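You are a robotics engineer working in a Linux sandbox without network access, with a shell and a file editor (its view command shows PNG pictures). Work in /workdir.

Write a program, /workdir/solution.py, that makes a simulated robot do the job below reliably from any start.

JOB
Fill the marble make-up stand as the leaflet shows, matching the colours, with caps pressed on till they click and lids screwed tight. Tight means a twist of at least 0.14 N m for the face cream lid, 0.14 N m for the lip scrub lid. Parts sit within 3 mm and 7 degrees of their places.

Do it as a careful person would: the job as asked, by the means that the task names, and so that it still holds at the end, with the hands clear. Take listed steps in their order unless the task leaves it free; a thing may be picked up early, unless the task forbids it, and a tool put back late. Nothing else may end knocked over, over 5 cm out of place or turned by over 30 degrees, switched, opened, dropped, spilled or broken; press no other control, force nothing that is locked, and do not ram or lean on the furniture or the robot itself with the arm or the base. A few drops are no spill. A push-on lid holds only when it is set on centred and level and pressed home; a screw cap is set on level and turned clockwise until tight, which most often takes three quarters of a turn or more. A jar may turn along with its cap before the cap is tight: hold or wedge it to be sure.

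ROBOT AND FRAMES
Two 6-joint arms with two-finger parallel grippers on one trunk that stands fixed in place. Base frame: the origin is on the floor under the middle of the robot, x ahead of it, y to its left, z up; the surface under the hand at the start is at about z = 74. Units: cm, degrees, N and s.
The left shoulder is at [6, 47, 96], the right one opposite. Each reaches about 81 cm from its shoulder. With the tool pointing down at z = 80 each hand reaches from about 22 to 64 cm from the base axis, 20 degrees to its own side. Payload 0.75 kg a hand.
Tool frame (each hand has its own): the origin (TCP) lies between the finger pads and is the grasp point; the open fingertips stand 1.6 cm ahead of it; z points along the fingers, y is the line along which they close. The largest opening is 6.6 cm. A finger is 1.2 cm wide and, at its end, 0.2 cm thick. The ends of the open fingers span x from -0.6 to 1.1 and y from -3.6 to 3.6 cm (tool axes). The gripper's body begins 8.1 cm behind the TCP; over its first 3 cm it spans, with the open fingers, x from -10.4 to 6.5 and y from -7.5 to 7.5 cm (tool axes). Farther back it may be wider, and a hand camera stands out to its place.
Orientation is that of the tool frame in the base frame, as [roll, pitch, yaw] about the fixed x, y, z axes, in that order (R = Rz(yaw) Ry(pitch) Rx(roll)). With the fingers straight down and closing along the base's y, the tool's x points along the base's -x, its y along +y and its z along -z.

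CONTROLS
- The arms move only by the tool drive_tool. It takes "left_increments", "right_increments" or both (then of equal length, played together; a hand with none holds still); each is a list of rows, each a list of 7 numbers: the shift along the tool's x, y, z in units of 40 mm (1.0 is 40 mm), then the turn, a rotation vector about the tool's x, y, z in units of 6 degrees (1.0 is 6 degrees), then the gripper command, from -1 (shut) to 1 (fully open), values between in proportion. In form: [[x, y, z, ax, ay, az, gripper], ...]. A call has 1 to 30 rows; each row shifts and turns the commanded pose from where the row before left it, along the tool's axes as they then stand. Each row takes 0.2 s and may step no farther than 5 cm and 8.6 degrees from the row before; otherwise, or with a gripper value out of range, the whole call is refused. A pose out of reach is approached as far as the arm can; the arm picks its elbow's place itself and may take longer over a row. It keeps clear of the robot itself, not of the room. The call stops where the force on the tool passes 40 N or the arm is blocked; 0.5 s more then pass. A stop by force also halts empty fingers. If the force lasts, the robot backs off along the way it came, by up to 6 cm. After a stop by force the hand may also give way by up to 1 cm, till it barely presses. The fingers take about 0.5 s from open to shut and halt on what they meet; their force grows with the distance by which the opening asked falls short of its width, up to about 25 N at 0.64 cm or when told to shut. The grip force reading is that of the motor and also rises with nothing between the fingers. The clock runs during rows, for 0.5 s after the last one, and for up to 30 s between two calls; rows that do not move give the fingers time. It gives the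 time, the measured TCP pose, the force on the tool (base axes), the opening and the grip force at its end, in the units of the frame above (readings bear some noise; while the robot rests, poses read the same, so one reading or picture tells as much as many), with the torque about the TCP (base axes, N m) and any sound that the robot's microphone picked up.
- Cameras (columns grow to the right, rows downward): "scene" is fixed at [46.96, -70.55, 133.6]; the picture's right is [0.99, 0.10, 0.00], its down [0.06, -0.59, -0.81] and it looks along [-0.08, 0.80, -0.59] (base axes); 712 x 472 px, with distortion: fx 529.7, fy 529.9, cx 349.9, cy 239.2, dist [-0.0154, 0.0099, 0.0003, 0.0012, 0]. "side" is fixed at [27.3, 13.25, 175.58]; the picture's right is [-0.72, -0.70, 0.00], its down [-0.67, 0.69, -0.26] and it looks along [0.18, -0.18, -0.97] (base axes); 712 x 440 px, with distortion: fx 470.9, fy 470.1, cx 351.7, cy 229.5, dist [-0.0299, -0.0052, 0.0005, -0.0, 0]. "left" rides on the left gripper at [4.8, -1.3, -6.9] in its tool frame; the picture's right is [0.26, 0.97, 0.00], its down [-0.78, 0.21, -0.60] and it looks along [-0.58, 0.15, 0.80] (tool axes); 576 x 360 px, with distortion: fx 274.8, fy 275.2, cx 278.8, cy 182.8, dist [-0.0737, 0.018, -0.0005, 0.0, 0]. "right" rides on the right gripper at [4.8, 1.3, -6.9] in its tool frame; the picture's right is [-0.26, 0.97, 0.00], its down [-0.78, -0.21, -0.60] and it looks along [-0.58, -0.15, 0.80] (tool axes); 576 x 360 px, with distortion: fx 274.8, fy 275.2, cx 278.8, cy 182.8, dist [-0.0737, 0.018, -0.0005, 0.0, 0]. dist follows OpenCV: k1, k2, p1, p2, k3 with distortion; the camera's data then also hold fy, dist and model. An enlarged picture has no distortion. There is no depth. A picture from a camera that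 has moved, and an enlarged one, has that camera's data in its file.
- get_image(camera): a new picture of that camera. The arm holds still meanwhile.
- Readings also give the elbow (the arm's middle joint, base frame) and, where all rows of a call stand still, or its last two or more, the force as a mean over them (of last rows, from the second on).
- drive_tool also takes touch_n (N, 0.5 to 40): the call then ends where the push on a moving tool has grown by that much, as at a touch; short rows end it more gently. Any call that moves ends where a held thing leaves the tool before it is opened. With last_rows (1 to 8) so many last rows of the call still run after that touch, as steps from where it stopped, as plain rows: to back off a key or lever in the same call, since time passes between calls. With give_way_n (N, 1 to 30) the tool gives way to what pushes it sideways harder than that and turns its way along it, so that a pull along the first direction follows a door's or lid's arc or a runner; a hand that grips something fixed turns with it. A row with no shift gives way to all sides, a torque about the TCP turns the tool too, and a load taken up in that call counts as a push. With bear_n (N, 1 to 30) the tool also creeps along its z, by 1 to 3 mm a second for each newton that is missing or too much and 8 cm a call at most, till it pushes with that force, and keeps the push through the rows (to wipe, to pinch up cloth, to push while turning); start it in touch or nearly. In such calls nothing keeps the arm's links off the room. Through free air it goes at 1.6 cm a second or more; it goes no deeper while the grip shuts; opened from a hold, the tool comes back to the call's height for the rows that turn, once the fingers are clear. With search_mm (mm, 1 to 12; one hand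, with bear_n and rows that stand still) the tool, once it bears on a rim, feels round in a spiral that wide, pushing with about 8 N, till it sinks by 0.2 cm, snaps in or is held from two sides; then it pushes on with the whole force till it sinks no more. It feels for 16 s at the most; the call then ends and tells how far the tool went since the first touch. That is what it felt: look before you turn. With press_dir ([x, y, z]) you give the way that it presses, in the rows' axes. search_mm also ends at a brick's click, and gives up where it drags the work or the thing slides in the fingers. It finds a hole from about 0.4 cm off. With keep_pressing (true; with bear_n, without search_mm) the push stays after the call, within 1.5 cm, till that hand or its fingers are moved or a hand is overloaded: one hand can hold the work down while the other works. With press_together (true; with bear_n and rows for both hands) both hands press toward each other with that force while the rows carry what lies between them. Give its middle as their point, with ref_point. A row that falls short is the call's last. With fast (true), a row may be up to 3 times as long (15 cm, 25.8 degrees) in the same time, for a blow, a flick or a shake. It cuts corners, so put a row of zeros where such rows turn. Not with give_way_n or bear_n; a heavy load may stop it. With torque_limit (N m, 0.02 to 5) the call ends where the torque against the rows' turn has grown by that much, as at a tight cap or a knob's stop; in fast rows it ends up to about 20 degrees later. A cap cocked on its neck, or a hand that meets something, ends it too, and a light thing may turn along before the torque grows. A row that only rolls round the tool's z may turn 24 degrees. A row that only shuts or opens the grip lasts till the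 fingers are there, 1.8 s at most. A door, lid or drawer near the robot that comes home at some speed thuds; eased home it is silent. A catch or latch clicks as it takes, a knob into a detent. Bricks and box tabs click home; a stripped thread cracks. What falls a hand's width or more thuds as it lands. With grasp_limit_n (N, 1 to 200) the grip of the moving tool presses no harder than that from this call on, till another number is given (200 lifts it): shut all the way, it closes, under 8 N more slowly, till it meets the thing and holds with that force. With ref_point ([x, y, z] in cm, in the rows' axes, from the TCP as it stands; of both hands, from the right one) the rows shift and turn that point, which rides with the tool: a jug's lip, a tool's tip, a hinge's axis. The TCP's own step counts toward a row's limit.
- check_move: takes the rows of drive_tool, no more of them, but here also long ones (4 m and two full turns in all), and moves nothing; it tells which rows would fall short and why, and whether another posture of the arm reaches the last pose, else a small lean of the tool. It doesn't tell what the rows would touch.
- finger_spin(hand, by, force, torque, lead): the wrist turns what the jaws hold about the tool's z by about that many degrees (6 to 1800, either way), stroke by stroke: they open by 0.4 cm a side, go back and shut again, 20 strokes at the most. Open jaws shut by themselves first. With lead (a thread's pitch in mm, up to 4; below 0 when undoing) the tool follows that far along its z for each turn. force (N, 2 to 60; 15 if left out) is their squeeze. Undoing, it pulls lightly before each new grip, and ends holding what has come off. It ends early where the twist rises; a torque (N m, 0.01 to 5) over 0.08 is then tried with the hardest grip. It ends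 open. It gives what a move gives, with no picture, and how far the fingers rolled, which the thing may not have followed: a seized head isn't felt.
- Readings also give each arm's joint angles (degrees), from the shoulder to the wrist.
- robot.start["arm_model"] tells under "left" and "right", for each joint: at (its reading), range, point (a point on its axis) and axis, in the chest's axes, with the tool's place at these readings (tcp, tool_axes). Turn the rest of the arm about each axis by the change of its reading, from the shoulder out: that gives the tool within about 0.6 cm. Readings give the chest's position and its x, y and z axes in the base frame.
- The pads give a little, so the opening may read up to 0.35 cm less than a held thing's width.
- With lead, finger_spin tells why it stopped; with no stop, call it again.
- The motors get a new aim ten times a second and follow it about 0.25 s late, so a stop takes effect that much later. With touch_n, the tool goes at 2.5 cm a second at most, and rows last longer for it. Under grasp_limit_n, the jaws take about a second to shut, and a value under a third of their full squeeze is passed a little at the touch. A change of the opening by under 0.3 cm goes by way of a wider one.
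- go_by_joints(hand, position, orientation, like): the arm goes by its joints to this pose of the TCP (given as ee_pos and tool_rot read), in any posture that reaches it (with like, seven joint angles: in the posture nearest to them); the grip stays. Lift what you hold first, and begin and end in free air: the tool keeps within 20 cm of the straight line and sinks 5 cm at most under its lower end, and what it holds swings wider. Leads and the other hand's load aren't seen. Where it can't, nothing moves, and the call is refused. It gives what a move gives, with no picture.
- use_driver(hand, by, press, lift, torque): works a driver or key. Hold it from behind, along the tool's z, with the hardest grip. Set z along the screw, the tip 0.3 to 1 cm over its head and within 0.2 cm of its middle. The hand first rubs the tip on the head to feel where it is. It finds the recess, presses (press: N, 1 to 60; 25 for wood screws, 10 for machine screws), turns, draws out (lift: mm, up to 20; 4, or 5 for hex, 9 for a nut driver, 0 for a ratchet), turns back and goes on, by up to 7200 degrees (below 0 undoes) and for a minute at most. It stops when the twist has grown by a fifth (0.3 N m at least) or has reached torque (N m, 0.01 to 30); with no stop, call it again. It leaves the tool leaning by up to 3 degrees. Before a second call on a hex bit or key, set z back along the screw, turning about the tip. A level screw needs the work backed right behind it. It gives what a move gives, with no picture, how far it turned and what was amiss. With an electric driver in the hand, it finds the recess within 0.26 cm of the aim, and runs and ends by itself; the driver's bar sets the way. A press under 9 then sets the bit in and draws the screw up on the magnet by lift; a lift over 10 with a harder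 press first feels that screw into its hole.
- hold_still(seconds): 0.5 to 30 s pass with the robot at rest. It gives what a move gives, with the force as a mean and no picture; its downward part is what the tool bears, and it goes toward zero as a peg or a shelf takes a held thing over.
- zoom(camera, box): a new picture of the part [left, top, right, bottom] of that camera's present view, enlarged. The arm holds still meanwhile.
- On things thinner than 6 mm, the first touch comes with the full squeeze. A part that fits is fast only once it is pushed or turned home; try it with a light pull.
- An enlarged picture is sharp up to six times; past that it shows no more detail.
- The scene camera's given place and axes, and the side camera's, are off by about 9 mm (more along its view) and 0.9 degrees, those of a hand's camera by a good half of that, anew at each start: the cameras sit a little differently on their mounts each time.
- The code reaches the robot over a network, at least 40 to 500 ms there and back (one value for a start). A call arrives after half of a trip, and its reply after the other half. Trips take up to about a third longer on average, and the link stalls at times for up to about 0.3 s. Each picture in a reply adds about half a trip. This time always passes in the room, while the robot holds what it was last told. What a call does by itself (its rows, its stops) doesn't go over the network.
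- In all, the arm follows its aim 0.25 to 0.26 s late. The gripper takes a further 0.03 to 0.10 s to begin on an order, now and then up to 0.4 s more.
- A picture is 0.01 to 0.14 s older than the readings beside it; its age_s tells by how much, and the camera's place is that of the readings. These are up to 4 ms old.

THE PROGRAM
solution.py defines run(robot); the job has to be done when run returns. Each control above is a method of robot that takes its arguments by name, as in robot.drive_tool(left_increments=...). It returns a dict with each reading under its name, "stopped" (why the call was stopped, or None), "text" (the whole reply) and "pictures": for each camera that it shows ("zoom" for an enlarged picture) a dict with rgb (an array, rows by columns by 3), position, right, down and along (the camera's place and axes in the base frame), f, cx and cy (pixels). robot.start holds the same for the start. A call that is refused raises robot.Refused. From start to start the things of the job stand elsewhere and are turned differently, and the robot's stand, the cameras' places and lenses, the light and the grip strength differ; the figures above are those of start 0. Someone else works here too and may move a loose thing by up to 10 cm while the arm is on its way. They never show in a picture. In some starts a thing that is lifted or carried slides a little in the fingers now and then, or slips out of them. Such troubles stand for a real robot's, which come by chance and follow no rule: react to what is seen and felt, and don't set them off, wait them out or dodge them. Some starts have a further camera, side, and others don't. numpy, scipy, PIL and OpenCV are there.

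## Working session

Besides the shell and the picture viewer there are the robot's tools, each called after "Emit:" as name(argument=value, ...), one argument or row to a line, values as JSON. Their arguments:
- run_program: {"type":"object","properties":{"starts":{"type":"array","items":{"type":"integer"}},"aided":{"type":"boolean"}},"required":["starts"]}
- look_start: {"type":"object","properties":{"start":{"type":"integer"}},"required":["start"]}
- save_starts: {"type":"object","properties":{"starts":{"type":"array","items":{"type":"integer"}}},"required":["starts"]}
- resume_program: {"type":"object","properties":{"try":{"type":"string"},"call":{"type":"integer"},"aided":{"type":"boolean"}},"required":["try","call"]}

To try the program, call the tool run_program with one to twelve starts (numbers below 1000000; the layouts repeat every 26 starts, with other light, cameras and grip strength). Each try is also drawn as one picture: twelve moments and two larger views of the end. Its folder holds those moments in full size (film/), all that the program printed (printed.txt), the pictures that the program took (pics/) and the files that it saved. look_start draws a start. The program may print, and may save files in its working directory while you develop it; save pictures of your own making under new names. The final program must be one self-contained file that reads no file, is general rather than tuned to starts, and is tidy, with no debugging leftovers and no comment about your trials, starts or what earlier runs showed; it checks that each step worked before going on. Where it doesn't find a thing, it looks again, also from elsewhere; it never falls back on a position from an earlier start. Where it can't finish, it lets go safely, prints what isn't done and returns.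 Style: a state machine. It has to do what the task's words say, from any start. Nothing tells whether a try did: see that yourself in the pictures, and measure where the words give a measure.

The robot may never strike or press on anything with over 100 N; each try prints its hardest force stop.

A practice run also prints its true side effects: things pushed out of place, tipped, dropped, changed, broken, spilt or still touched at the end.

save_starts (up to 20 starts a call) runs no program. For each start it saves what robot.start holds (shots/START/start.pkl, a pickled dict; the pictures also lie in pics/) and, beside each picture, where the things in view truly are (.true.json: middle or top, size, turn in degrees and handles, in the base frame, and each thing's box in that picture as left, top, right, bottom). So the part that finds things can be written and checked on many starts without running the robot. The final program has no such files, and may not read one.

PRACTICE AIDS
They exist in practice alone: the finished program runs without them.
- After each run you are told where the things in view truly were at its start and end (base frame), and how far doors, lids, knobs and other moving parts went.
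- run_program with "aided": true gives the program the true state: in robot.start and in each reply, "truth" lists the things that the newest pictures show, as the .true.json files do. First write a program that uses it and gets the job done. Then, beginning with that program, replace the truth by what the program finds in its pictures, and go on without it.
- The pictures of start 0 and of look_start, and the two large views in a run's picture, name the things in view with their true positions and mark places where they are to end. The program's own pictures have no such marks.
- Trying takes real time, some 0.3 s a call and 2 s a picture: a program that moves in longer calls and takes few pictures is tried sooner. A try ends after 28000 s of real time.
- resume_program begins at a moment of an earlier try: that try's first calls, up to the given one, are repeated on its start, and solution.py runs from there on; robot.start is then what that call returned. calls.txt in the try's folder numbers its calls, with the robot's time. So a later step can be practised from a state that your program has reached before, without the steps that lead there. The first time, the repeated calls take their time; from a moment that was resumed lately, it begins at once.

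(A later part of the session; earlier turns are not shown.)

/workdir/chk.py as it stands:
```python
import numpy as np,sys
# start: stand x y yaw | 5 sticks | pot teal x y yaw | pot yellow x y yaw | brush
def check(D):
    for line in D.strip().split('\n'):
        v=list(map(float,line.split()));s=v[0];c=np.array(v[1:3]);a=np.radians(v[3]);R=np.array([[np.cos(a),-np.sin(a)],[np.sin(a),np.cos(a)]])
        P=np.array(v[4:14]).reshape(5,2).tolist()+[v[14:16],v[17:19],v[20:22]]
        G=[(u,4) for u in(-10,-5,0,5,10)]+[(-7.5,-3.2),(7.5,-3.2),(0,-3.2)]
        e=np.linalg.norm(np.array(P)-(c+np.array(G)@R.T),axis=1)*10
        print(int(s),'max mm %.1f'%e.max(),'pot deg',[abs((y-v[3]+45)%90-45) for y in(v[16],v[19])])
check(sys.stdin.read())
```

View /workdir/runs/031_start162/film.png

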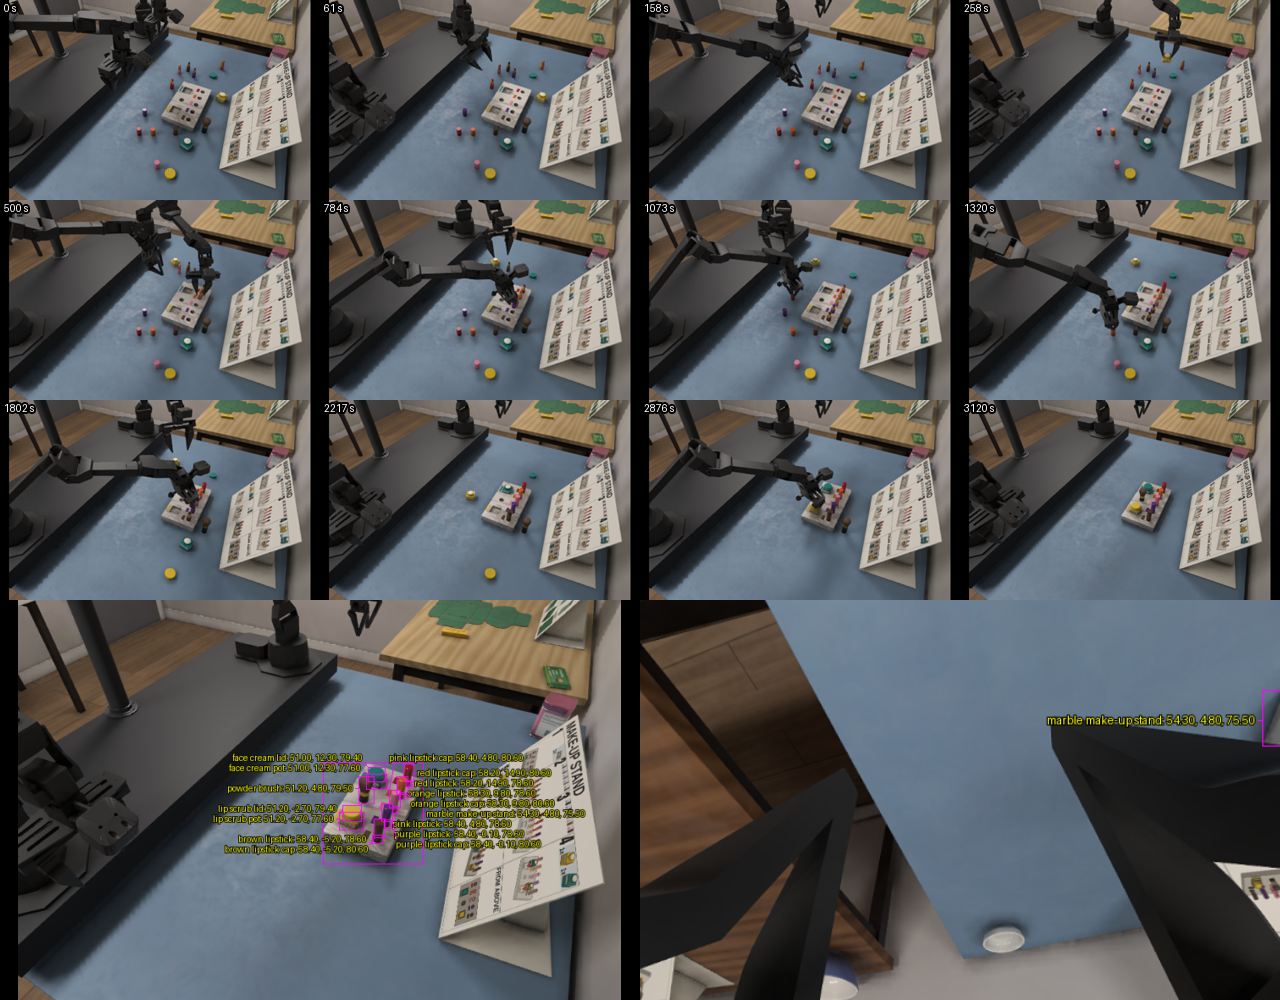

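Emit:
run_program(
  starts=[168,169,170,171,172,173,174,175,176,177,178,179],
)

```text
start 168: the program ran to its end; ended at 2619 s after 1523 calls; force stops 0; side effects: none; picture: runs/032_start168/film.png
truly, at the start (base frame, cm): marble make-up stand middle [55.6, 5.2, 75.5], turned -97.0 degrees; red lipstick middle [51.2, 23.8, 77.2], turned -70.0 degrees; orange lipstick middle [60.6, 40.5, 77.2], turned -92.0 degrees; pink lipstick middle [55.8, 24.0, 77.2], turned -53.0 degrees; purple lipstick middle [42.8, 30.0, 77.2], turned -61.0 degrees; brown lipstick middle [41.1, 22.6, 77.2], turned -91.0 degrees; face cream pot middle [60.6, -19.4, 75.8], turned -86.0 degrees; lip scrub pot middle [63.2, 27.3, 75.8], turned -118.0 degrees; powder brush middle [71.6, -14.5, 78.1], turned -90.0 degrees; red lipstick cap middle [52.5, -23.4, 75.9], turned -106.0 degrees; orange lipstick cap middle [41.4, -11.6, 75.9], turned -51.0 degrees; pink lipstick cap middle [48.3, -29.3, 75.9], turned -105.0 degrees; purple lipstick cap middle [48.1, -15.5, 75.9], turned -128.0 degrees; brown lipstick cap middle [53.1, -13.3, 75.9], turned -117.0 degrees; face cream lid middle [53.2, 30.9, 74.7], turned -52.0 degrees; lip scrub lid middle [57.4, -26.8, 74.7], turned -96.0 degrees
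truly, at the end (base frame, cm): marble make-up stand middle [55.6, 5.2, 75.5], turned -97.0 degrees; red lipstick middle [60.7, 14.7, 78.6], turned -130.0 degrees; orange lipstick middle [60.2, 9.7, 78.6], turned -50.0 degrees; pink lipstick middle [59.5, 4.8, 78.6], turned 8.0 degrees; purple lipstick middle [59.0, -0.2, 78.6], turned -149.0 degrees; brown lipstick middle [58.4, -5.2, 78.6], turned -180.0 degrees; face cream pot middle [53.3, 13.0, 77.6], turned -8.0 degrees; lip scrub pot middle [51.5, -1.9, 77.6], turned -98.0 degrees; powder brush middle [52.4, 5.6, 79.5], turned -69.0 degrees; red lipstick cap middle [60.7, 14.7, 80.6], turned -28.0 degrees; orange lipstick cap middle [60.2, 9.7, 80.6], turned 7.0 degrees; pink lipstick cap middle [59.5, 4.8, 80.6], turned 2.0 degrees; purple lipstick cap middle [59.0, -0.2, 80.6], turned -53.0 degrees; brown lipstick cap middle [58.4, -5.2, 80.6], turned -83.0 degrees; face cream lid middle [53.3, 13.0, 79.4], turned -132.0 degrees; lip scrub lid middle [51.5, -1.9, 79.4], turned -152.0 degrees
pick, brown lipstick: things around it have been moved
The stand is filled.

start 169: the program ran to its end; ended at 2347 s after 1537 calls; force stops 0; side effects: none; picture: runs/032_start169/film.png
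truly, at the start (base frame, cm): marble make-up stand middle [55.8, 5.8, 75.5], turned -80.0 degrees; red lipstick middle [55.2, 24.1, 77.2], turned -70.0 degrees; orange lipstick middle [37.6, 26.4, 77.2], turned -84.0 degrees; pink lipstick middle [43.1, 17.9, 77.2], turned -80.0 degrees; purple lipstick middle [48.1, 26.4, 77.2], turned -108.0 degrees; brown lipstick middle [50.2, 30.8, 77.2], turned -85.0 degrees; face cream pot middle [58.3, -13.4, 75.8], turned -65.0 degrees; lip scrub pot middle [61.7, 25.2, 75.8], turned -105.0 degrees; powder brush middle [69.9, -8.4, 78.1], turned -91.0 degrees; red lipstick cap middle [54.7, -20.6, 75.9], turned -82.0 degrees; orange lipstick cap middle [39.6, -13.8, 75.9], turned -104.0 degrees; pink lipstick cap middle [56.9, -30.9, 75.9], turned -56.0 degrees; purple lipstick cap middle [34.8, -18.9, 75.9], turned -110.0 degrees; brown lipstick cap middle [46.2, -12.7, 75.9], turned -100.0 degrees; face cream lid middle [58.0, 35.5, 74.7], turned -113.0 degrees; lip scrub lid middle [69.2, -17.3, 74.7], turned -118.0 degrees
truly, at the end (base frame, cm): marble make-up stand middle [55.8, 5.8, 75.5], turned -80.0 degrees; red lipstick middle [57.9, 16.3, 78.6], turned -77.0 degrees; orange lipstick middle [58.9, 11.4, 78.6], turned -36.0 degrees; pink lipstick middle [59.7, 6.5, 78.6], turned -156.0 degrees; purple lipstick middle [60.6, 1.6, 78.6], turned 134.0 degrees; brown lipstick middle [61.5, -3.4, 78.6], turned 94.0 degrees; face cream pot middle [51.3, 12.6, 77.6], turned 9.0 degrees; lip scrub pot middle [54.0, -2.2, 77.6], turned -171.0 degrees; powder brush middle [52.6, 5.2, 79.5], turned -98.0 degrees; red lipstick cap middle [57.9, 16.3, 80.6], turned -42.0 degrees; orange lipstick cap middle [58.9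, 11.4, 80.6], turned -121.0 degrees; pink lipstick cap middle [59.7, 6.5, 80.6], turned 16.0 degrees; purple lipstick cap middle [60.6, 1.6, 80.6], turned 134.0 degrees; brown lipstick cap middle [61.5, -3.4, 80.6], turned -38.0 degrees; face cream lid middle [51.3, 12.6, 79.4], turned 153.0 degrees; lip scrub lid middle [54.0, -2.2, 79.4], turned 168.0 degrees
The stand is filled.

start 170: the program ran to its end; ended at 2719 s after 1616 calls; force stops 0; side effects: none; picture: runs/032_start170/film.png
truly, at the start (base frame, cm): marble make-up stand middle [54.2, 5.2, 75.5], turned -84.0 degrees; red lipstick middle [58.9, 29.4, 77.2], turned -74.0 degrees; orange lipstick middle [37.5, 31.1, 77.2], turned -116.0 degrees; pink lipstick middle [39.9, 22.1, 77.2], turned -67.0 degrees; purple lipstick middle [55.9, 23.7, 77.2], turned -126.0 degrees; brown lipstick middle [53.9, 34.7, 77.2], turned -108.0 degrees; face cream pot middle [59.5, -14.7, 75.8], turned -77.0 degrees; lip scrub pot middle [65.0, 28.0, 75.8], turned -92.0 degrees; powder brush middle [67.9, -4.2, 78.1], turned -80.0 degrees; red lipstick cap middle [56.2, -21.6, 75.9], turned -55.0 degrees; orange lipstick cap middle [38.4, -4.9, 75.9], turned -128.0 degrees; pink lipstick cap middle [53.6, -31.3, 75.9], turned -83.0 degrees; purple lipstick cap middle [34.6, -14.1, 75.9], turned -125.0 degrees; brown lipstick cap middle [41.7, -9.5, 75.9], turned -102.0 degrees; face cream lid middle [63.2, 38.6, 74.7], turned -77.0 degrees; lip scrub lid middle [71.8, -25.2, 74.7], turned -71.0 degrees
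truly, at the end (base frame, cm): marble make-up stand middle [54.2, 5.1, 75.5], turned -84.0 degrees; red lipstick middle [57.2, 15.5, 78.6], turned -84.0 degrees; orange lipstick middle [57.7, 10.5, 78.6], turned -54.0 degrees; pink lipstick middle [58.1, 5.6, 78.6], turned -161.0 degrees; purple lipstick middle [58.6, 0.6, 78.6], turned -114.0 degrees; brown lipstick middle [59.1, -4.4, 78.6], turned 165.0 degrees; face cream pot middle [50.2, 12.3, 77.6], turned 94.0 degrees; lip scrub pot middle [51.7, -2.6, 77.6], turned -176.0 degrees; powder brush middle [51.0, 4.8, 79.5], turned -57.0 degrees; red lipstick cap middle [57.2, 15.5, 80.6], turned -74.0 degrees; orange lipstick cap middle [57.7, 10.5, 80.6], turned -150.0 degrees; pink lipstick cap middle [58.1, 5.6, 80.6], turned -52.0 degrees; purple lipstick cap middle [58.6, 0.6, 80.6], turned -118.0 degrees; brown lipstick cap middle [59.1, -4.4, 80.6], turned -150.0 degrees; face cream lid middle [50.2, 12.3, 79.4], turned 176.0 degrees; lip scrub lid middle [51.7, -2.6, 79.4], turned -154.0 degrees
pick, yellow pot: stopped in row 11 (right hand): the held thing left the tool; the commanded pose is now the measured one
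The stand is filled.

start 171: the program ran to its end; ended at 2401 s after 1529 calls; force stops 0; side effects: none; picture: runs/032_start171/film.png
truly, at the start (base frame, cm): marble make-up stand middle [56.3, 16.0, 75.5], turned -97.0 degrees; red lipstick middle [40.9, 29.8, 77.2], turned -125.0 degrees; orange lipstick middle [39.9, 35.8, 77.2], turned -117.0 degrees; pink lipstick middle [56.2, 37.8, 77.2], turned -97.0 degrees; purple lipstick middle [54.5, 42.1, 77.2], turned -82.0 degrees; brown lipstick middle [34.3, 37.7, 77.2], turned -65.0 degrees; face cream pot middle [62.6, -8.5, 75.8], turned -66.0 degrees; lip scrub pot middle [61.6, 34.5, 75.8], turned -107.0 degrees; powder brush middle [66.0, -1.8, 78.1], turned -95.0 degrees; red lipstick cap middle [57.5, -2.2, 75.9], turned -60.0 degrees; orange lipstick cap middle [55.6, -9.9, 75.9], turned -55.0 degrees; pink lipstick cap middle [57.5, -20.2, 75.9], turned -58.0 degrees; purple lipstick cap middle [43.0, -7.6, 75.9], turned -50.0 degrees; brown lipstick cap middle [41.3, 1.8, 75.9], turned -85.0 degrees; face cream lid middle [59.3, 50.4, 74.7], turned -103.0 degrees; lip scrub lid middle [64.5, -17.0, 74.7], turned -123.0 degrees
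truly, at the end (base frame, cm): marble make-up stand middle [56.3, 16.0, 75.5], turned -97.0 degrees; red lipstick middle [61.6, 25.4, 78.6], turned -68.0 degrees; orange lipstick middle [60.9, 20.4, 78.6], turned -99.0 degrees; pink lipstick middle [60.3, 15.5, 78.6], turned -28.0 degrees; purple lipstick middle [59.6, 10.5, 78.6], turned -141.0 degrees; brown lipstick middle [59.0, 5.5, 78.6], turned -160.0 degrees; face cream pot middle [54.1, 23.8, 77.6], turned 81.0 degrees; lip scrub pot middle [52.2, 8.9, 77.6], turned -99.0 degrees; powder brush middle [53.1, 16.4, 79.5], turned 5.0 degrees; red lipstick cap middle [61.6, 25.4, 80.6], turned 113.0 degrees; orange lipstick cap middle [60.9, 20.4, 80.6], turned 74.0 degrees; pink lipstick cap middle [60.3, 15.5, 80.6], turned 68.0 degrees; purple lipstick cap middle [59.6, 10.5, 80.6], turned -10.0 degrees; brown lipstick cap middle [59.0, 5.5, 80.6], turned -82.0 degrees; face cream lid middle [54.1, 23.8, 79.4], turned 139.0 degrees; lip scrub lid middle [52.2, 8.9, 79.4], turned -127.0 degrees
pick, red cap: it is no longer there
The stand is filled.

start 172: the program ran to its end; ended at 2182 s after 1361 calls; force stops 0; side effects: none; picture: runs/032_start172/film.png
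truly, at the start (base frame, cm): marble make-up stand middle [56.1, 5.2, 75.5], turned -99.0 degrees; red lipstick middle [41.1, 19.1, 77.2], turned -96.0 degrees; orange lipstick middle [48.1, 38.5, 77.2], turned -82.0 degrees; pink lipstick middle [40.2, 27.0, 77.2], turned -118.0 degrees; purple lipstick middle [51.8, 26.6, 77.2], turned -113.0 degrees; brown lipstick middle [33.8, 18.3, 77.2], turned -52.0 degrees; face cream pot middle [61.7, -19.2, 75.8], turned -78.0 degrees; lip scrub pot middle [58.6, 26.5, 75.8], turned -117.0 degrees; powder brush middle [67.9, -12.9, 78.1], turned -94.0 degrees; red lipstick cap middle [51.4, -24.3, 75.9], turned -85.0 degrees; orange lipstick cap middle [56.1, -20.7, 75.9], turned -112.0 degrees; pink lipstick cap middle [41.3, -14.7, 75.9], turned -78.0 degrees; purple lipstick cap middle [59.6, -26.4, 75.9], turned -71.0 degrees; brown lipstick cap middle [53.6, -14.8, 75.9], turned -57.0 degrees; face cream lid middle [69.4, 30.4, 74.7], turned -115.0 degrees; lip scrub lid middle [68.1, -28.6, 74.7], turned -82.0 degrees
truly, at the end (base frame, cm): marble make-up stand middle [56.1, 5.2, 75.5], turned -99.0 degrees; red lipstick middle [61.7, 14.4, 78.6], turned -155.0 degrees; orange lipstick middle [60.9, 9.5, 78.6], turned 6.0 degrees; pink lipstick middle [60.1, 4.5, 78.6], turned -8.0 degrees; purple lipstick middle [59.3, -0.4, 78.6], turned 139.0 degrees; brown lipstick middle [58.5, -5.4, 78.6], turned -78.0 degrees; face cream pot middle [54.2, 13.1, 77.6], turned -10.0 degrees; lip scrub pot middle [51.8, -1.7, 77.6], turned -101.0 degrees; powder brush middle [52.9, 5.7, 79.5], turned -76.0 degrees; red lipstick cap middle [61.7, 14.4, 80.6], turned -22.0 degrees; orange lipstick cap middle [60.9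, 9.5, 80.6], turned -74.0 degrees; pink lipstick cap middle [60.1, 4.5, 80.6], turned -38.0 degrees; purple lipstick cap middle [59.3, -0.4, 80.6], turned -85.0 degrees; brown lipstick cap middle [58.5, -5.4, 80.6], turned -18.0 degrees; face cream lid middle [54.2, 13.1, 79.4], turned 150.0 degrees; lip scrub lid middle [51.8, -1.7, 79.4], turned -149.0 degrees
The stand is filled.

start 173: the program ran to its end; ended at 3045 s after 1807 calls; force stops 0; side effects: none; picture: runs/032_start173/film.png
truly, at the start (base frame, cm): marble make-up stand middle [51.6, -4.4, 75.5], turned -106.0 degrees; red lipstick middle [51.8, 14.6, 77.2], turned -86.0 degrees; orange lipstick middle [50.9, 32.1, 77.2], turned -92.0 degrees; pink lipstick middle [37.6, 14.8, 77.2], turned -118.0 degrees; purple lipstick middle [52.3, 24.3, 77.2], turned -94.0 degrees; brown lipstick middle [41.6, 19.7, 77.2], turned -76.0 degrees; face cream pot middle [60.8, -24.4, 75.8], turned -119.0 degrees; lip scrub pot middle [59.9, 17.8, 75.8], turned -119.0 degrees; powder brush middle [68.9, -16.4, 78.1], turned -105.0 degrees; red lipstick cap middle [51.0, -29.7, 75.9], turned -80.0 degrees; orange lipstick cap middle [38.8, -23.9, 75.9], turned -61.0 degrees; pink lipstick cap middle [43.4, -26.7, 75.9], turned -56.0 degrees; purple lipstick cap middle [34.8, -28.5, 75.9], turned -80.0 degrees; brown lipstick cap middle [60.6, -30.1, 75.9], turned -88.0 degrees; face cream lid middle [59.8, 26.5, 74.7], turned -63.0 degrees; lip scrub lid middle [71.8, -24.4, 74.7], turned -117.0 degrees
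truly, at the end (base frame, cm): marble make-up stand middle [51.6, -4.4, 75.5], turned -106.0 degrees; red lipstick middle [58.2, 4.1, 78.6], turned -126.0 degrees; orange lipstick middle [56.9, -0.6, 78.6], turned -149.0 degrees; pink lipstick middle [55.4, -5.5, 78.6], turned -131.0 degrees; purple lipstick middle [54.1, -10.3, 78.6], turned -127.0 degrees; brown lipstick middle [52.7, -15.1, 78.6], turned -98.0 degrees; face cream pot middle [50.6, 3.8, 77.6], turned -17.0 degrees; lip scrub pot middle [46.4, -10.7, 77.6], turned 163.0 degrees; powder brush middle [48.5, -3.4, 79.5], turned -135.0 degrees; red lipstick cap middle [58.2, 4.1, 80.6], turned 12.0 degrees; orange lipstick cap middle [56.9, -0.6, 80.6], turned 56.0 degrees; pink lipstick cap middle [55.4, -5.5, 80.6], turned -121.0 degrees; purple lipstick cap middle [54.1, -10.3, 80.6], turned -146.0 degrees; brown lipstick cap middle [52.7, -15.1, 80.6], turned -96.0 degrees; face cream lid middle [50.6, 3.8, 79.4], turned -173.0 degrees; lip scrub lid middle [46.4, -10.7, 79.4], turned 130.0 degrees
pick, teal pot: stopped in row 9 (right hand): the held thing left the tool; the commanded pose is now the measured one
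back_off, brush: it doesn't go in
The stand is filled.

start 174: the program ran to its end; ended at 2668 s after 1452 calls; force stops 0; side effects: none; picture: runs/032_start174/film.png
truly, at the start (base frame, cm): marble make-up stand middle [56.5, 6.1, 75.5], turned -96.0 degrees; red lipstick middle [44.6, 16.4, 77.2], turned -61.0 degrees; orange lipstick middle [51.1, 27.7, 77.2], turned -91.0 degrees; pink lipstick middle [36.4, 14.9, 77.2], turned -126.0 degrees; purple lipstick middle [43.1, 21.8, 77.2], turned -129.0 degrees; brown lipstick middle [41.7, 29.4, 77.2], turned -118.0 degrees; face cream pot middle [67.0, -19.1, 75.8], turned -89.0 degrees; lip scrub pot middle [65.0, 27.7, 75.8], turned -87.0 degrees; powder brush middle [60.8, -15.4, 78.1], turned -123.0 degrees; red lipstick cap middle [55.7, -24.8, 75.9], turned -98.0 degrees; orange lipstick cap middle [38.8, -3.1, 75.9], turned -104.0 degrees; pink lipstick cap middle [39.6, -17.8, 75.9], turned -128.0 degrees; purple lipstick cap middle [47.8, -14.2, 75.9], turned -77.0 degrees; brown lipstick cap middle [51.9, -12.2, 75.9], turned -57.0 degrees; face cream lid middle [55.8, 39.0, 74.7], turned -94.0 degrees; lip scrub lid middle [68.6, -25.9, 74.7], turned -88.0 degrees
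truly, at the end (base frame, cm): marble make-up stand middle [56.5, 6.1, 75.5], turned -96.0 degrees; red lipstick middle [61.7, 15.5, 78.6], turned -8.0 degrees; orange lipstick middle [61.0, 10.6, 78.6], turned -12.0 degrees; pink lipstick middle [60.5, 5.6, 78.6], turned -151.0 degrees; purple lipstick middle [60.0, 0.6, 78.6], turned -166.0 degrees; brown lipstick middle [59.4, -4.4, 78.6], turned -164.0 degrees; face cream pot middle [54.2, 13.9, 77.6], turned 82.0 degrees; lip scrub pot middle [52.5, -1.0, 77.6], turned -98.0 degrees; powder brush middle [53.4, 6.4, 79.5], turned -54.0 degrees; red lipstick cap middle [61.7, 15.5, 80.6], turned 6.0 degrees; orange lipstick cap middle [61.0, 10.6, 80.6], turned -39.0 degrees; pink lipstick cap middle [60.5, 5.6, 80.6], turned -60.0 degrees; purple lipstick cap middle [60.0, 0.6, 80.6], turned -22.0 degrees; brown lipstick cap middle [59.4, -4.4, 80.6], turned -7.0 degrees; face cream lid middle [54.2, 13.9, 79.4], turned 178.0 degrees; lip scrub lid middle [52.5, -1.0, 79.4], turned -158.0 degrees
pick, pink cap: it is no longer there
The stand is filled.

start 175: the program ran to its end; ended at 2299 s after 1522 calls; force stops 0; side effects: none; picture: runs/032_start175/film.png
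truly, at the start (base frame, cm): marble make-up stand middle [56.3, 5.9, 75.5], turned -92.0 degrees; red lipstick middle [54.9, 28.3, 77.2], turned -81.0 degrees; orange lipstick middle [39.1, 34.8, 77.2], turned -113.0 degrees; pink lipstick middle [34.4, 16.9, 77.2], turned -59.0 degrees; purple lipstick middle [51.9, 36.7, 77.2], turned -53.0 degrees; brown lipstick middle [44.3, 19.7, 77.2], turned -73.0 degrees; face cream pot middle [64.2, -19.0, 75.8], turned -82.0 degrees; lip scrub pot middle [60.0, 29.6, 75.8], turned -93.0 degrees; powder brush middle [57.7, -12.9, 78.1], turned -101.0 degrees; red lipstick cap middle [56.8, -21.2, 75.9], turned -88.0 degrees; orange lipstick cap middle [38.3, -11.8, 75.9], turned -130.0 degrees; pink lipstick cap middle [61.2, -24.4, 75.9], turned -80.0 degrees; purple lipstick cap middle [45.6, -16.5, 75.9], turned -127.0 degrees; brown lipstick cap middle [47.8, -11.9, 75.9], turned -91.0 degrees; face cream lid middle [57.6, 40.1, 74.7], turned -110.0 degrees; lip scrub lid middle [56.3, -30.1, 74.7], turned -71.0 degrees
truly, at the end (base frame, cm): marble make-up stand middle [56.3, 5.9, 75.5], turned -92.0 degrees; red lipstick middle [60.7, 15.8, 78.6], turned -114.0 degrees; orange lipstick middle [60.6, 10.8, 78.6], turned -178.0 degrees; pink lipstick middle [60.3, 5.8, 78.6], turned 46.0 degrees; purple lipstick middle [60.2, 0.8, 78.6], turned -175.0 degrees; brown lipstick middle [60.0, -4.2, 78.6], turned -149.0 degrees; face cream pot middle [53.4, 13.5, 77.6], turned -3.0 degrees; lip scrub pot middle [52.9, -1.4, 77.6], turned 87.0 degrees; powder brush middle [53.2, 6.1, 79.5], turned -49.0 degrees; red lipstick cap middle [60.7, 15.8, 80.6], turned -36.0 degrees; orange lipstick cap middle [60.6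, 10.8, 80.6], turned -74.0 degrees; pink lipstick cap middle [60.3, 5.8, 80.6], turned 26.0 degrees; purple lipstick cap middle [60.2, 0.8, 80.6], turned -76.0 degrees; brown lipstick cap middle [60.0, -4.2, 80.6], turned -31.0 degrees; face cream lid middle [53.4, 13.5, 79.4], turned 135.0 degrees; lip scrub lid middle [52.9, -1.4, 79.4], turned 174.0 degrees
The stand is filled.

start 176: the program ran to its end; ended at 2753 s after 1496 calls; force stops 0; side effects: none; picture: runs/032_start176/film.png
truly, at the start (base frame, cm): marble make-up stand middle [58.3, 6.5, 75.5], turned -79.0 degrees; red lipstick middle [55.5, 25.0, 77.2], turned -68.0 degrees; orange lipstick middle [51.3, 40.6, 77.2], turned -92.0 degrees; pink lipstick middle [49.0, 24.9, 77.2], turned -63.0 degrees; purple lipstick middle [53.0, 34.3, 77.2], turned -111.0 degrees; brown lipstick middle [37.0, 22.8, 77.2], turned -102.0 degrees; face cream pot middle [59.4, -14.2, 75.8], turned -53.0 degrees; lip scrub pot middle [63.4, 27.6, 75.8], turned -66.0 degrees; powder brush middle [66.1, -18.2, 78.1], turned -116.0 degrees; red lipstick cap middle [52.4, -24.2, 75.9], turned -95.0 degrees; orange lipstick cap middle [44.2, -15.8, 75.9], turned -79.0 degrees; pink lipstick cap middle [45.2, -26.0, 75.9], turned -59.0 degrees; purple lipstick cap middle [39.0, -14.9, 75.9], turned -108.0 degrees; brown lipstick cap middle [50.5, -13.7, 75.9], turned -52.0 degrees; face cream lid middle [59.9, 39.2, 74.7], turned -76.0 degrees; lip scrub lid middle [62.1, -26.5, 74.7], turned -56.0 degrees
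truly, at the end (base frame, cm): marble make-up stand middle [58.3, 6.5, 75.5], turned -79.0 degrees; red lipstick middle [60.4, 17.1, 78.6], turned -89.0 degrees; orange lipstick middle [61.3, 12.2, 78.6], turned -72.0 degrees; pink lipstick middle [62.3, 7.3, 78.6], turned -147.0 degrees; purple lipstick middle [63.2, 2.4, 78.6], turned -178.0 degrees; brown lipstick middle [64.1, -2.6, 78.6], turned 168.0 degrees; face cream pot middle [53.8, 13.3, 77.6], turned -170.0 degrees; lip scrub pot middle [56.5, -1.4, 77.6], turned -171.0 degrees; powder brush middle [55.1, 5.9, 79.5], turned -67.0 degrees; red lipstick cap middle [60.4, 17.1, 80.6], turned -45.0 degrees; orange lipstick cap middle [61.3, 12.2, 80.6], turned 35.0 degrees; pink lipstick cap middle [62.3, 7.3, 80.6], turned 4.0 degrees; purple lipstick cap middle [63.2, 2.4, 80.6], turned -84.0 degrees; brown lipstick cap middle [64.1, -2.6, 80.6], turned -8.0 degrees; face cream lid middle [53.8, 13.3, 79.4], turned -178.0 degrees; lip scrub lid middle [56.5, -1.4, 79.4], turned -153.0 degrees
pick, teal pot: it is no longer there
The stand is filled.

start 177: the program ran to its end; ended at 2354 s after 1484 calls; force stops 0; side effects: none; picture: runs/032_start177/film.png
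truly, at the start (base frame, cm): marble make-up stand middle [51.9, 8.2, 75.5], turned -89.0 degrees; red lipstick middle [41.3, 23.8, 77.2], turned -120.0 degrees; orange lipstick middle [46.9, 35.8, 77.2], turned -107.0 degrees; pink lipstick middle [47.3, 25.7, 77.2], turned -109.0 degrees; purple lipstick middle [51.3, 28.6, 77.2], turned -83.0 degrees; brown lipstick middle [53.1, 37.4, 77.2], turned -77.0 degrees; face cream pot middle [59.4, -12.7, 75.8], turned -78.0 degrees; lip scrub pot middle [61.4, 28.1, 75.8], turned -77.0 degrees; powder brush middle [65.8, -16.2, 78.1], turned -109.0 degrees; red lipstick cap middle [56.7, -23.9, 75.9], turned -121.0 degrees; orange lipstick cap middle [43.5, -15.9, 75.9], turned -100.0 degrees; pink lipstick cap middle [49.0, -27.0, 75.9], turned -79.0 degrees; purple lipstick cap middle [34.6, -18.4, 75.9], turned -79.0 degrees; brown lipstick cap middle [49.4, -11.3, 75.9], turned -71.0 degrees; face cream lid middle [61.1, 38.4, 74.7], turned -98.0 degrees; lip scrub lid middle [64.7, -24.9, 74.7], turned -73.0 degrees
truly, at the end (base frame, cm): marble make-up stand middle [51.9, 8.2, 75.5], turned -89.0 degrees; red lipstick middle [55.8, 18.2, 78.6], turned -148.0 degrees; orange lipstick middle [55.9, 13.2, 78.6], turned -158.0 degrees; pink lipstick middle [55.9, 8.2, 78.6], turned 158.0 degrees; purple lipstick middle [55.9, 3.2, 78.6], turned -174.0 degrees; brown lipstick middle [56.0, -1.8, 78.6], turned -157.0 degrees; face cream pot middle [48.6, 15.7, 77.6], turned 89.0 degrees; lip scrub pot middle [48.7, 0.7, 77.6], turned -1.0 degrees; powder brush middle [48.6, 8.2, 79.5], turned -91.0 degrees; red lipstick cap middle [55.8, 18.2, 80.6], turned -78.0 degrees; orange lipstick cap middle [55.9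, 13.2, 80.6], turned -96.0 degrees; pink lipstick cap middle [55.9, 8.2, 80.6], turned -45.0 degrees; purple lipstick cap middle [55.9, 3.2, 80.6], turned -35.0 degrees; brown lipstick cap middle [56.0, -1.8, 80.6], turned -24.0 degrees; face cream lid middle [48.6, 15.7, 79.4], turned 157.0 degrees; lip scrub lid middle [48.7, 0.7, 79.4], turned -154.0 degrees
The stand is filled.

start 178: the program ran to its end; ended at 2354 s after 1437 calls; force stops 0; side effects: none; picture: runs/032_start178/film.png
truly, at the start (base frame, cm): marble make-up stand middle [53.6, 7.9, 75.5], turned -84.0 degrees; red lipstick middle [40.7, 15.0, 77.2], turned -82.0 degrees; orange lipstick middle [41.7, 26.1, 77.2], turned -102.0 degrees; pink lipstick middle [49.6, 25.8, 77.2], turned -84.0 degrees; purple lipstick middle [65.4, 29.0, 77.2], turned -128.0 degrees; brown lipstick middle [37.2, 22.9, 77.2], turned -81.0 degrees; face cream pot middle [64.7, -19.0, 75.8], turned -50.0 degrees; lip scrub pot middle [68.1, 18.9, 75.8], turned -115.0 degrees; powder brush middle [69.9, -12.3, 78.1], turned -76.0 degrees; red lipstick cap middle [42.2, -11.5, 75.9], turned -71.0 degrees; orange lipstick cap middle [52.9, -10.3, 75.9], turned -119.0 degrees; pink lipstick cap middle [40.7, -17.4, 75.9], turned -93.0 degrees; purple lipstick cap middle [46.4, -10.4, 75.9], turned -97.0 degrees; brown lipstick cap middle [55.1, -14.9, 75.9], turned -70.0 degrees; face cream lid middle [52.5, 32.1, 74.7], turned -72.0 degrees; lip scrub lid middle [58.2, -24.6, 74.7], turned -92.0 degrees
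truly, at the end (base frame, cm): marble make-up stand middle [53.6, 7.9, 75.5], turned -84.0 degrees; red lipstick middle [56.5, 18.2, 78.6], turned -70.0 degrees; orange lipstick middle [57.0, 13.2, 78.6], turned -45.0 degrees; pink lipstick middle [57.6, 8.3, 78.6], turned -64.0 degrees; purple lipstick middle [58.1, 3.3, 78.6], turned -163.0 degrees; brown lipstick middle [58.6, -1.7, 78.6], turned -161.0 degrees; face cream pot middle [49.6, 15.0, 77.6], turned 95.0 degrees; lip scrub pot middle [51.1, 0.1, 77.6], turned -86.0 degrees; powder brush middle [50.4, 7.5, 79.5], turned -33.0 degrees; red lipstick cap middle [56.5, 18.2, 80.6], turned -98.0 degrees; orange lipstick cap middle [57.0, 13.3, 80.6], turned -58.0 degrees; pink lipstick cap middle [57.6, 8.3, 80.6], turned -74.0 degrees; purple lipstick cap middle [58.1, 3.3, 80.6], turned -110.0 degrees; brown lipstick cap middle [58.6, -1.7, 80.6], turned -17.0 degrees; face cream lid middle [49.6, 15.0, 79.4], turned -157.0 degrees; lip scrub lid middle [51.1, 0.1, 79.4], turned -126.0 degrees
The stand is filled.

start 179: the program ran to its end; ended at 2320 s after 1401 calls; force stops 0; side effects: none; picture: runs/032_start179/film.png
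truly, at the start (base frame, cm): marble make-up stand middle [52.5, 8.2, 75.5], turned -86.0 degrees; red lipstick middle [40.4, 16.4, 77.2], turned -84.0 degrees; orange lipstick middle [60.9, 40.3, 77.2], turned -106.0 degrees; pink lipstick middle [40.5, 24.8, 77.2], turned -104.0 degrees; purple lipstick middle [52.7, 26.5, 77.2], turned -104.0 degrees; brown lipstick middle [40.8, 29.5, 77.2], turned -92.0 degrees; face cream pot middle [61.6, -9.7, 75.8], turned -83.0 degrees; lip scrub pot middle [59.7, 27.9, 75.8], turned -131.0 degrees; powder brush middle [65.2, -3.4, 78.1], turned -82.0 degrees; red lipstick cap middle [58.9, -17.1, 75.9], turned -85.0 degrees; orange lipstick cap middle [48.4, -8.7, 75.9], turned -102.0 degrees; pink lipstick cap middle [37.6, -24.5, 75.9], turned -112.0 degrees; purple lipstick cap middle [39.5, -20.2, 75.9], turned -102.0 degrees; brown lipstick cap middle [41.2, -12.0, 75.9], turned -97.0 degrees; face cream lid middle [67.3, 36.2, 74.7], turned -104.0 degrees; lip scrub lid middle [59.9, -28.9, 74.7], turned -53.0 degrees
truly, at the end (base frame, cm): marble make-up stand middle [52.5, 8.2, 75.5], turned -86.0 degrees; red lipstick middle [55.8, 18.5, 78.6], turned -48.0 degrees; orange lipstick middle [56.2, 13.5, 78.6], turned -153.0 degrees; pink lipstick middle [56.5, 8.5, 78.6], turned 146.0 degrees; purple lipstick middle [56.9, 3.6, 78.6], turned -178.0 degrees; brown lipstick middle [57.2, -1.5, 78.6], turned -164.0 degrees; face cream pot middle [48.8, 15.5, 77.6], turned 93.0 degrees; lip scrub pot middle [49.9, 0.5, 77.6], turned -87.0 degrees; powder brush middle [49.3, 8.0, 79.5], turned -104.0 degrees; red lipstick cap middle [55.8, 18.5, 80.6], turned -75.0 degrees; orange lipstick cap middle [56.2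, 13.5, 80.6], turned -136.0 degrees; pink lipstick cap middle [56.5, 8.5, 80.6], turned -109.0 degrees; purple lipstick cap middle [56.9, 3.6, 80.6], turned -73.0 degrees; brown lipstick cap middle [57.2, -1.5, 80.6], turned -35.0 degrees; face cream lid middle [48.8, 15.5, 79.4], turned 172.0 degrees; lip scrub lid middle [49.9, 0.5, 79.4], turned -91.0 degrees
The stand is filled.
```

```bash
cd /workdir && python3 chk.py <<'E'
168 55.6 5.2 -97 60.7 14.7 60.2 9.7 59.5 4.8 59.0 -0.2 58.4 -5.2 53.3 13.0 -8 51.5 -1.9 -98 52.4 5.6
169 55.8 5.8 -80 57.9 16.3 58.9 11.4 59.7 6.5 60.6 1.6 61.5 -3.4 51.3 12.6 9 54.0 -2.2 -171 52.6 5.2
170 54.2 5.1 -84 57.2 15.5 57.7 10.5 58.1 5.6 58.6 0.6 59.1 -4.4 50.2 12.3 94 51.7 -2.6 -176 51.0 4.8
171 56.3 16.0 -97 61.6 25.4 60.9 20.4 60.3 15.5 59.6 10.5 59.0 5.5 54.1 23.8 81 52.2 8.9 -99 53.1 16.4
172 56.1 5.2 -99 61.7 14.4 60.9 9.5 60.1 4.5 59.3 -0.4 58.5 -5.4 54.2 13.1 -10 51.8 -1.7 -101 52.9 5.7
173 51.6 -4.4 -106 58.2 4.1 56.9 -0.6 55.4 -5.5 54.1 -10.3 52.7 -15.1 50.6 3.8 -17 46.4 -10.7 163 48.5 -3.4
174 56.5 6.1 -96 61.7 15.5 61.0 10.6 60.5 5.6 60.0 0.6 59.4 -4.4 54.2 13.9 82 52.5 -1.0 -98 53.4 6.4
175 56.3 5.9 -92 60.7 15.8 60.6 10.8 60.3 5.8 60.2 0.8 60.0 -4.2 53.4 13.5 -3 52.9 -1.4 87 53.2 6.1
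176 58.3 6.5 -79 60.4 17.1 61.3 12.2 62.3 7.3 63.2 2.4 64.1 -2.6 53.8 13.3 -170 56.5 -1.4 -171 55.1 5.9
177 51.9 8.2 -89 55.8 18.2 55.9 13.2 55.9 8.2 55.9 3.2 56.0 -1.8 48.6 15.7 89 48.7 0.7 -1 48.6 8.2
178 53.6 7.9 -84 56.5 18.2 57.0 13.2 57.6 8.3 58.1 3.3 58.6 -1.7 49.6 15.0 95 51.1 0.1 -86 50.4 7.5
179 52.5 8.2 -86 55.8 18.5 56.2 13.5 56.5 8.5 56.9 3.6 57.2 -1.5 48.8 15.5 93 49.9 0.5 -87 49.3 8.0
E
grep -H "left the tool" runs/*/printed.txt | grep -v INJECTED | grep -v '~~' | cut -c1-140; grep -H -B8 "STOP.*left the tool;" runs/*/printed.txt | grep -v seen | cut -c6-200 | head -60; tail -n 420 runs/032_start173/calls.txt | grep zoom | awk '{printf "%s:%s ",$1,$2}'
```

```text
168 max mm 1.1 pot deg [1.0, 1.0]
169 max mm 1.1 pot deg [1.0, 1.0]
170 max mm 1.4 pot deg [2.0, 2.0]
171 max mm 1.2 pot deg [2.0, 2.0]
172 max mm 1.0 pot deg [1.0, 2.0]
173 max mm 1.2 pot deg [1.0, 1.0]
174 max mm 2.2 pot deg [2.0, 2.0]
175 max mm 1.3 pot deg [1.0, 1.0]
176 max mm 1.2 pot deg [1.0, 2.0]
177 max mm 1.4 pot deg [2.0, 2.0]
178 max mm 1.1 pot deg [1.0, 2.0]
179 max mm 1.2 pot deg [1.0, 1.0]
runs/016_start6/printed.txt:!!  carry, yellow pot: stopped in row 1 (right hand): the held thing left the tool; the commanded pose is now th
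runs/020_start59/printed.txt:!!  pick, yellow pot: stopped in row 12 (left hand): the held thing left the tool; the commanded pose is now th
runs/020_start59/printed.txt:!!  pick, yellow pot: stopped in row 12 (left hand): the held thing left the tool; the commanded pose is now th
runs/020_start64/printed.txt:!!  put, orange lipstick: stopped in row 1 (left hand): the held thing left the tool; the commanded pose is now
runs/021_start85/printed.txt:!!  pick, yellow pot: stopped in row 8 (right hand): the held thing left the tool; the commanded pose is now th
runs/021_start86/printed.txt:!!  pick, teal pot: stopped in row 11 (left hand): the held thing left the tool; the commanded pose is now the 
runs/025_start40/printed.txt:!!  pick, yellow pot: stopped in row 12 (left hand): the held thing left the tool; the commanded pose is now th
runs/026_start100/printed.txt:pick, teal pot: stopped in row 9 (right hand): the held thing left the tool; the commanded pose is now the mea
runs/026_start123/printed.txt:pick, yellow pot: stopped in row 10 (right hand): the held thing left the tool; the commanded pose is now the 
runs/026_start123/printed.txt:pick, teal pot: stopped in row 10 (left hand): the held thing left the tool; the commanded pose is now the mea
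runs/031_start162/printed.txt:pick, yellow pot: stopped in row 11 (right hand): the held thing left the tool; the commanded pose is now the 
runs/032_start170/printed.txt:pick, yellow pot: stopped in row 11 (right hand): the held thing left the tool; the commanded pose is now the 
runs/032_start173/printed.txt:pick, teal pot: stopped in row 9 (right hand): the held thing left the tool; the commanded pose is now the mea
016_start6/printed.txt-    seat 0.82 [-0.   0.5  1.7] lean 0.8 d96
016_start6/printed.txt-== t=2486.3 real=4612 PICK yellow pot at [33. 15. 74.] right cost 5.0 tilt 30 grip 2.6 halt None
016_start6/printed.txt-    shut  op 4.1 push 1.6 TRUE [33.8, 14.7, 75.9] foot 74.0 tilt 0 yaw -180.0 
016_start6/printed.txt-    ~~ 2548.3 CARRY MOVED purple lipstick [37.8, 0.0, 77.2] -> [37.4, -0.4, 77.2] tilt 0 yaw 164.0 
016_start6/printed.txt-    ~~ 2548.3 CARRY INHAND lip scrub pot [174.7  71.9  36.1] [34.5, 3.8, 76.1] tilt 90 op 0.01 stop stopped in row 1 (right hand): the held thing left the tool; the command
016_start6/printed.txt:    ~~ 2548.3 STOP stopped in row 1 (right hand): the held thing left the tool; the commanded pose is now the measured one op 0.01 tcp [49.3 -0.6 88.8] 

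020_start59/printed.txt-    down [ 1.  -0.1 -0.7] op 4.12 push 6.6 TRUE [53.3, 15.1, 77.7] foot 75.8 tilt 0 yaw 96.0 
020_start59/printed.txt-    away  op 5.61 push -4.8 TRUE [53.3, 15.0, 77.6] foot 75.8 tilt 0 yaw 96.0 
020_start59/printed.txt-    seat 0.89 [0.6 0.6 0.8] lean 0.7 d97
020_start59/printed.txt-== t=1819.3 real=2153 cpu=161 mem=348 PICK yellow pot at [63.4 28.  73.9] lean 0 left cost 9.7 tilt 20 grip 2.6 halt (array([37.5,  0. , 74. ]), 0)
020_start59/printed.txt-    shut  op 4.09 push 2.5 TRUE [63.6, 27.7, 75.9] foot 74.0 tilt 0 yaw -125.0 
020_start59/printed.txt:    ~~ 1858.8 STOP stopped in row 12 (left hand): the held thing left the tool; the commanded pose is now the measured one op 0.0 tcp [63.2 28.2 87.1] 

020_start59/printed.txt-    found yellow pot 0.71 [62.5 29.1 75.8] lean 0 err 0.51 TRUE [62.7, 28.6, 75.8] foot 74.0 tilt 0 yaw -121.0
020_start59/printed.txt-== 1864.5 EXAMINE yellow pot TRUE [62.7, 28.6, 75.8] foot 74.0 tilt 0 yaw -121.0
020_start59/printed.txt-    studied yellow pot 4 0.81 0.81 [62.5 29.  75.8] lean 0 yaw -161 TRUE [62.7, 28.6, 75.8] foot 74.0 tilt 0 yaw -121.0 d101
020_start59/printed.txt-== t=1915.3 real=2230 cpu=170 mem=348 PICK yellow pot at [62.5 29.  73.9] lean 0 left cost 10.4 tilt 20 grip 2.6 halt (array([37.5,  0. , 74. ]), 0)
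020_start59/printed.txt-    shut  op 4.09 push 3.8 TRUE [62.7, 28.7, 75.9] foot 74.0 tilt 0 yaw -121.0 
020_start59/printed.txt:    ~~ 1954.6 STOP stopped in row 12 (left hand): the held thing left the tool; the commanded pose is now the measured one op 0.0 tcp [62.4 29.3 87.5] 

020_start64/printed.txt-    ~~ 351.1 PICK MOVED orange lipstick [60.6, 40.5, 77.2] -> [61.1, 39.7, 77.2] tilt 0 yaw -97.0 
020_start64/printed.txt-    shut  op 1.22 push 1.7 TRUE [61.1, 39.7, 77.1] foot 74.0 tilt 0 yaw -98.0 
020_start64/printed.txt-    held stand [ 0.1 -0.3] slip [-8.4 -0.1  3.8] [-0.2 -0.   0.6] 10/10 45/53 160/168 58/60 lean 1.9 err [ 2.2 -2.   0.4] truetilt 2 d10
020_start64/printed.txt-    held stand [0.2 0.2] slip [ 0.7 -0.4 -0.5] [ 0.2 -0.4  1.2] 106/106 47/53 211/211 67/69 lean 0.8 err [ 0.6 -1.   1.1] truetilt 1 d11
020_start64/printed.txt-    gate [ 0.4  0.1 17.7] op 1.22 push 1.2 TRUE [60.2, 9.8, 80.4] foot 77.2 tilt 1 yaw -59.0 
020_start64/printed.txt:    ~~ 398.8 STOP stopped in row 1 (left hand): the held thing left the tool; the commanded pose is now the measured one op 0.0 tcp [57.8  9.  80.9] 

021_start85/printed.txt-    gate [-0. -0.  3.] op 4.14 push 3.0 TRUE [37.6, -0.3, 76.1] foot 74.2 tilt 0 yaw -150.0 
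021_start85/printed.txt-    down [-1.  -0.8  0.9] op 4.14 push 7.0 TRUE [37.5, -0.3, 75.9] foot 74.0 tilt 0 yaw -151.0 
021_start85/printed.txt-    away  op 5.6 push -5.9 TRUE [37.5, -0.3, 75.8] foot 74.0 tilt 0 yaw -151.0 
021_start85/printed.txt-== t=1833.3 real=2324 cpu=213 mem=348 PICK yellow pot at [37.5  0.  74. ] lean 0 right cost 7.1 tilt 40 grip 2.6 halt None
021_start85/printed.txt-    shut  op 4.1 push 2.3 TRUE [37.4, -0.3, 75.9] foot 74.0 tilt 0 yaw -151.0 
021_start85/printed.txt:    ~~ 1878.6 STOP stopped in row 8 (right hand): the held thing left the tool; the commanded pose is now the measured one op 0.0 tcp [37.6 -0.5 83. ] 

021_start86/printed.txt-    gate [0.  1.2 4.2] op 4.1 push 3.1 TRUE [36.8, 0.5, 76.5] foot 74.7 tilt 0 yaw -60.0 
021_start86/printed.txt-    down [ 2.6  2.9 -2.1] op 4.1 push 8.4 TRUE [37.0, 0.6, 75.9] foot 74.0 tilt 1 yaw -60.0 
021_start86/printed.txt-    away  op 5.62 push -5.4 TRUE [37.3, 0.7, 75.8] foot 74.0 tilt 0 yaw -60.0 
021_start86/printed.txt-== t=2217.4 real=2777 cpu=278 mem=338 PICK teal pot at [37.5  0.  74. ] lean 0 left cost 1.7 tilt 20 grip 2.6 halt None
021_start86/printed.txt-    shut  op 4.11 push 4.0 TRUE [37.2, 0.6, 75.8] foot 74.0 tilt 0 yaw -60.0 snap
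021_start86/printed.txt:    ~~ 2260.2 STOP stopped in row 11 (left hand): the held thing left the tool; the commanded pose is now the measured one op 0.0 tcp [37.6  1.  87.9] 

025_start40/printed.txt-    down [-0.2 -0.5  9. ] op 4.1 push 6.8 TRUE [50.2, 12.2, 78.6] foot 76.8 tilt 1 yaw 6.0 
025_start40/printed.txt-    away  op 5.62 push -5.0 TRUE [50.2, 12.3, 77.6] foot 75.8 tilt 0 yaw 6.0 
025_start40/printed.txt-    seat 0.88 [ 0.3 -0.7  0.7] lean 0.6 d97
025_start40/printed.txt-== t=1594.0 real=1805 cpu=68 mem=348 PICK yellow pot at [65.1 28.7 73.9] lean 0 left cost 7.1 tilt 20 grip 2.6 halt (array([37.5,  0. , 74. ]), 0)
025_start40/printed.txt-    shut  op 4.14 push 2.4 TRUE [65.0, 28.1, 75.9] foot 74.0 tilt 0 yaw -92.0 
025_start40/printed.txt:    ~~ 1631.3 STOP stopped in row 12 (left hand): the held thing left the tool; the commanded pose is now the measured one op 0.01 tcp [64.9 28.8 87.4] 
1414:2475.9 1417:2487.3 1419:2494.6 1422:2498.9 1436:2515.2 1442:2533.8 1443:2534.2 1445:2537.1 1446:2537.6 1464:2559.3 1465:2559.8 1486:2585.1 1487:2585.6 1507:2609.8 1508:2610.2 1527:2633.2 1528:2633.7 1550:2660.5 1551:2661.0 1573:2687.8 1574:2688.2 1621:2759.8 1625:2774.7 1628:2783.2 1631:2791.9 1634:2806.3 1637:2810.6 1652:2828.1 1658:2843.3 1659:2843.7 1661:2846.5 1662:2847.0 1680:2868.6 1681:2869.1 1701:2893.4 1702:2893.9 1724:2920.3 1725:2920.8 1746:2946.3 1747:2946.8 1772:2976.9 1773:2977.4 1796:3007.1 1799:3016.7 1801:3022.6 1804:3032.9 1806:3039.2 
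```

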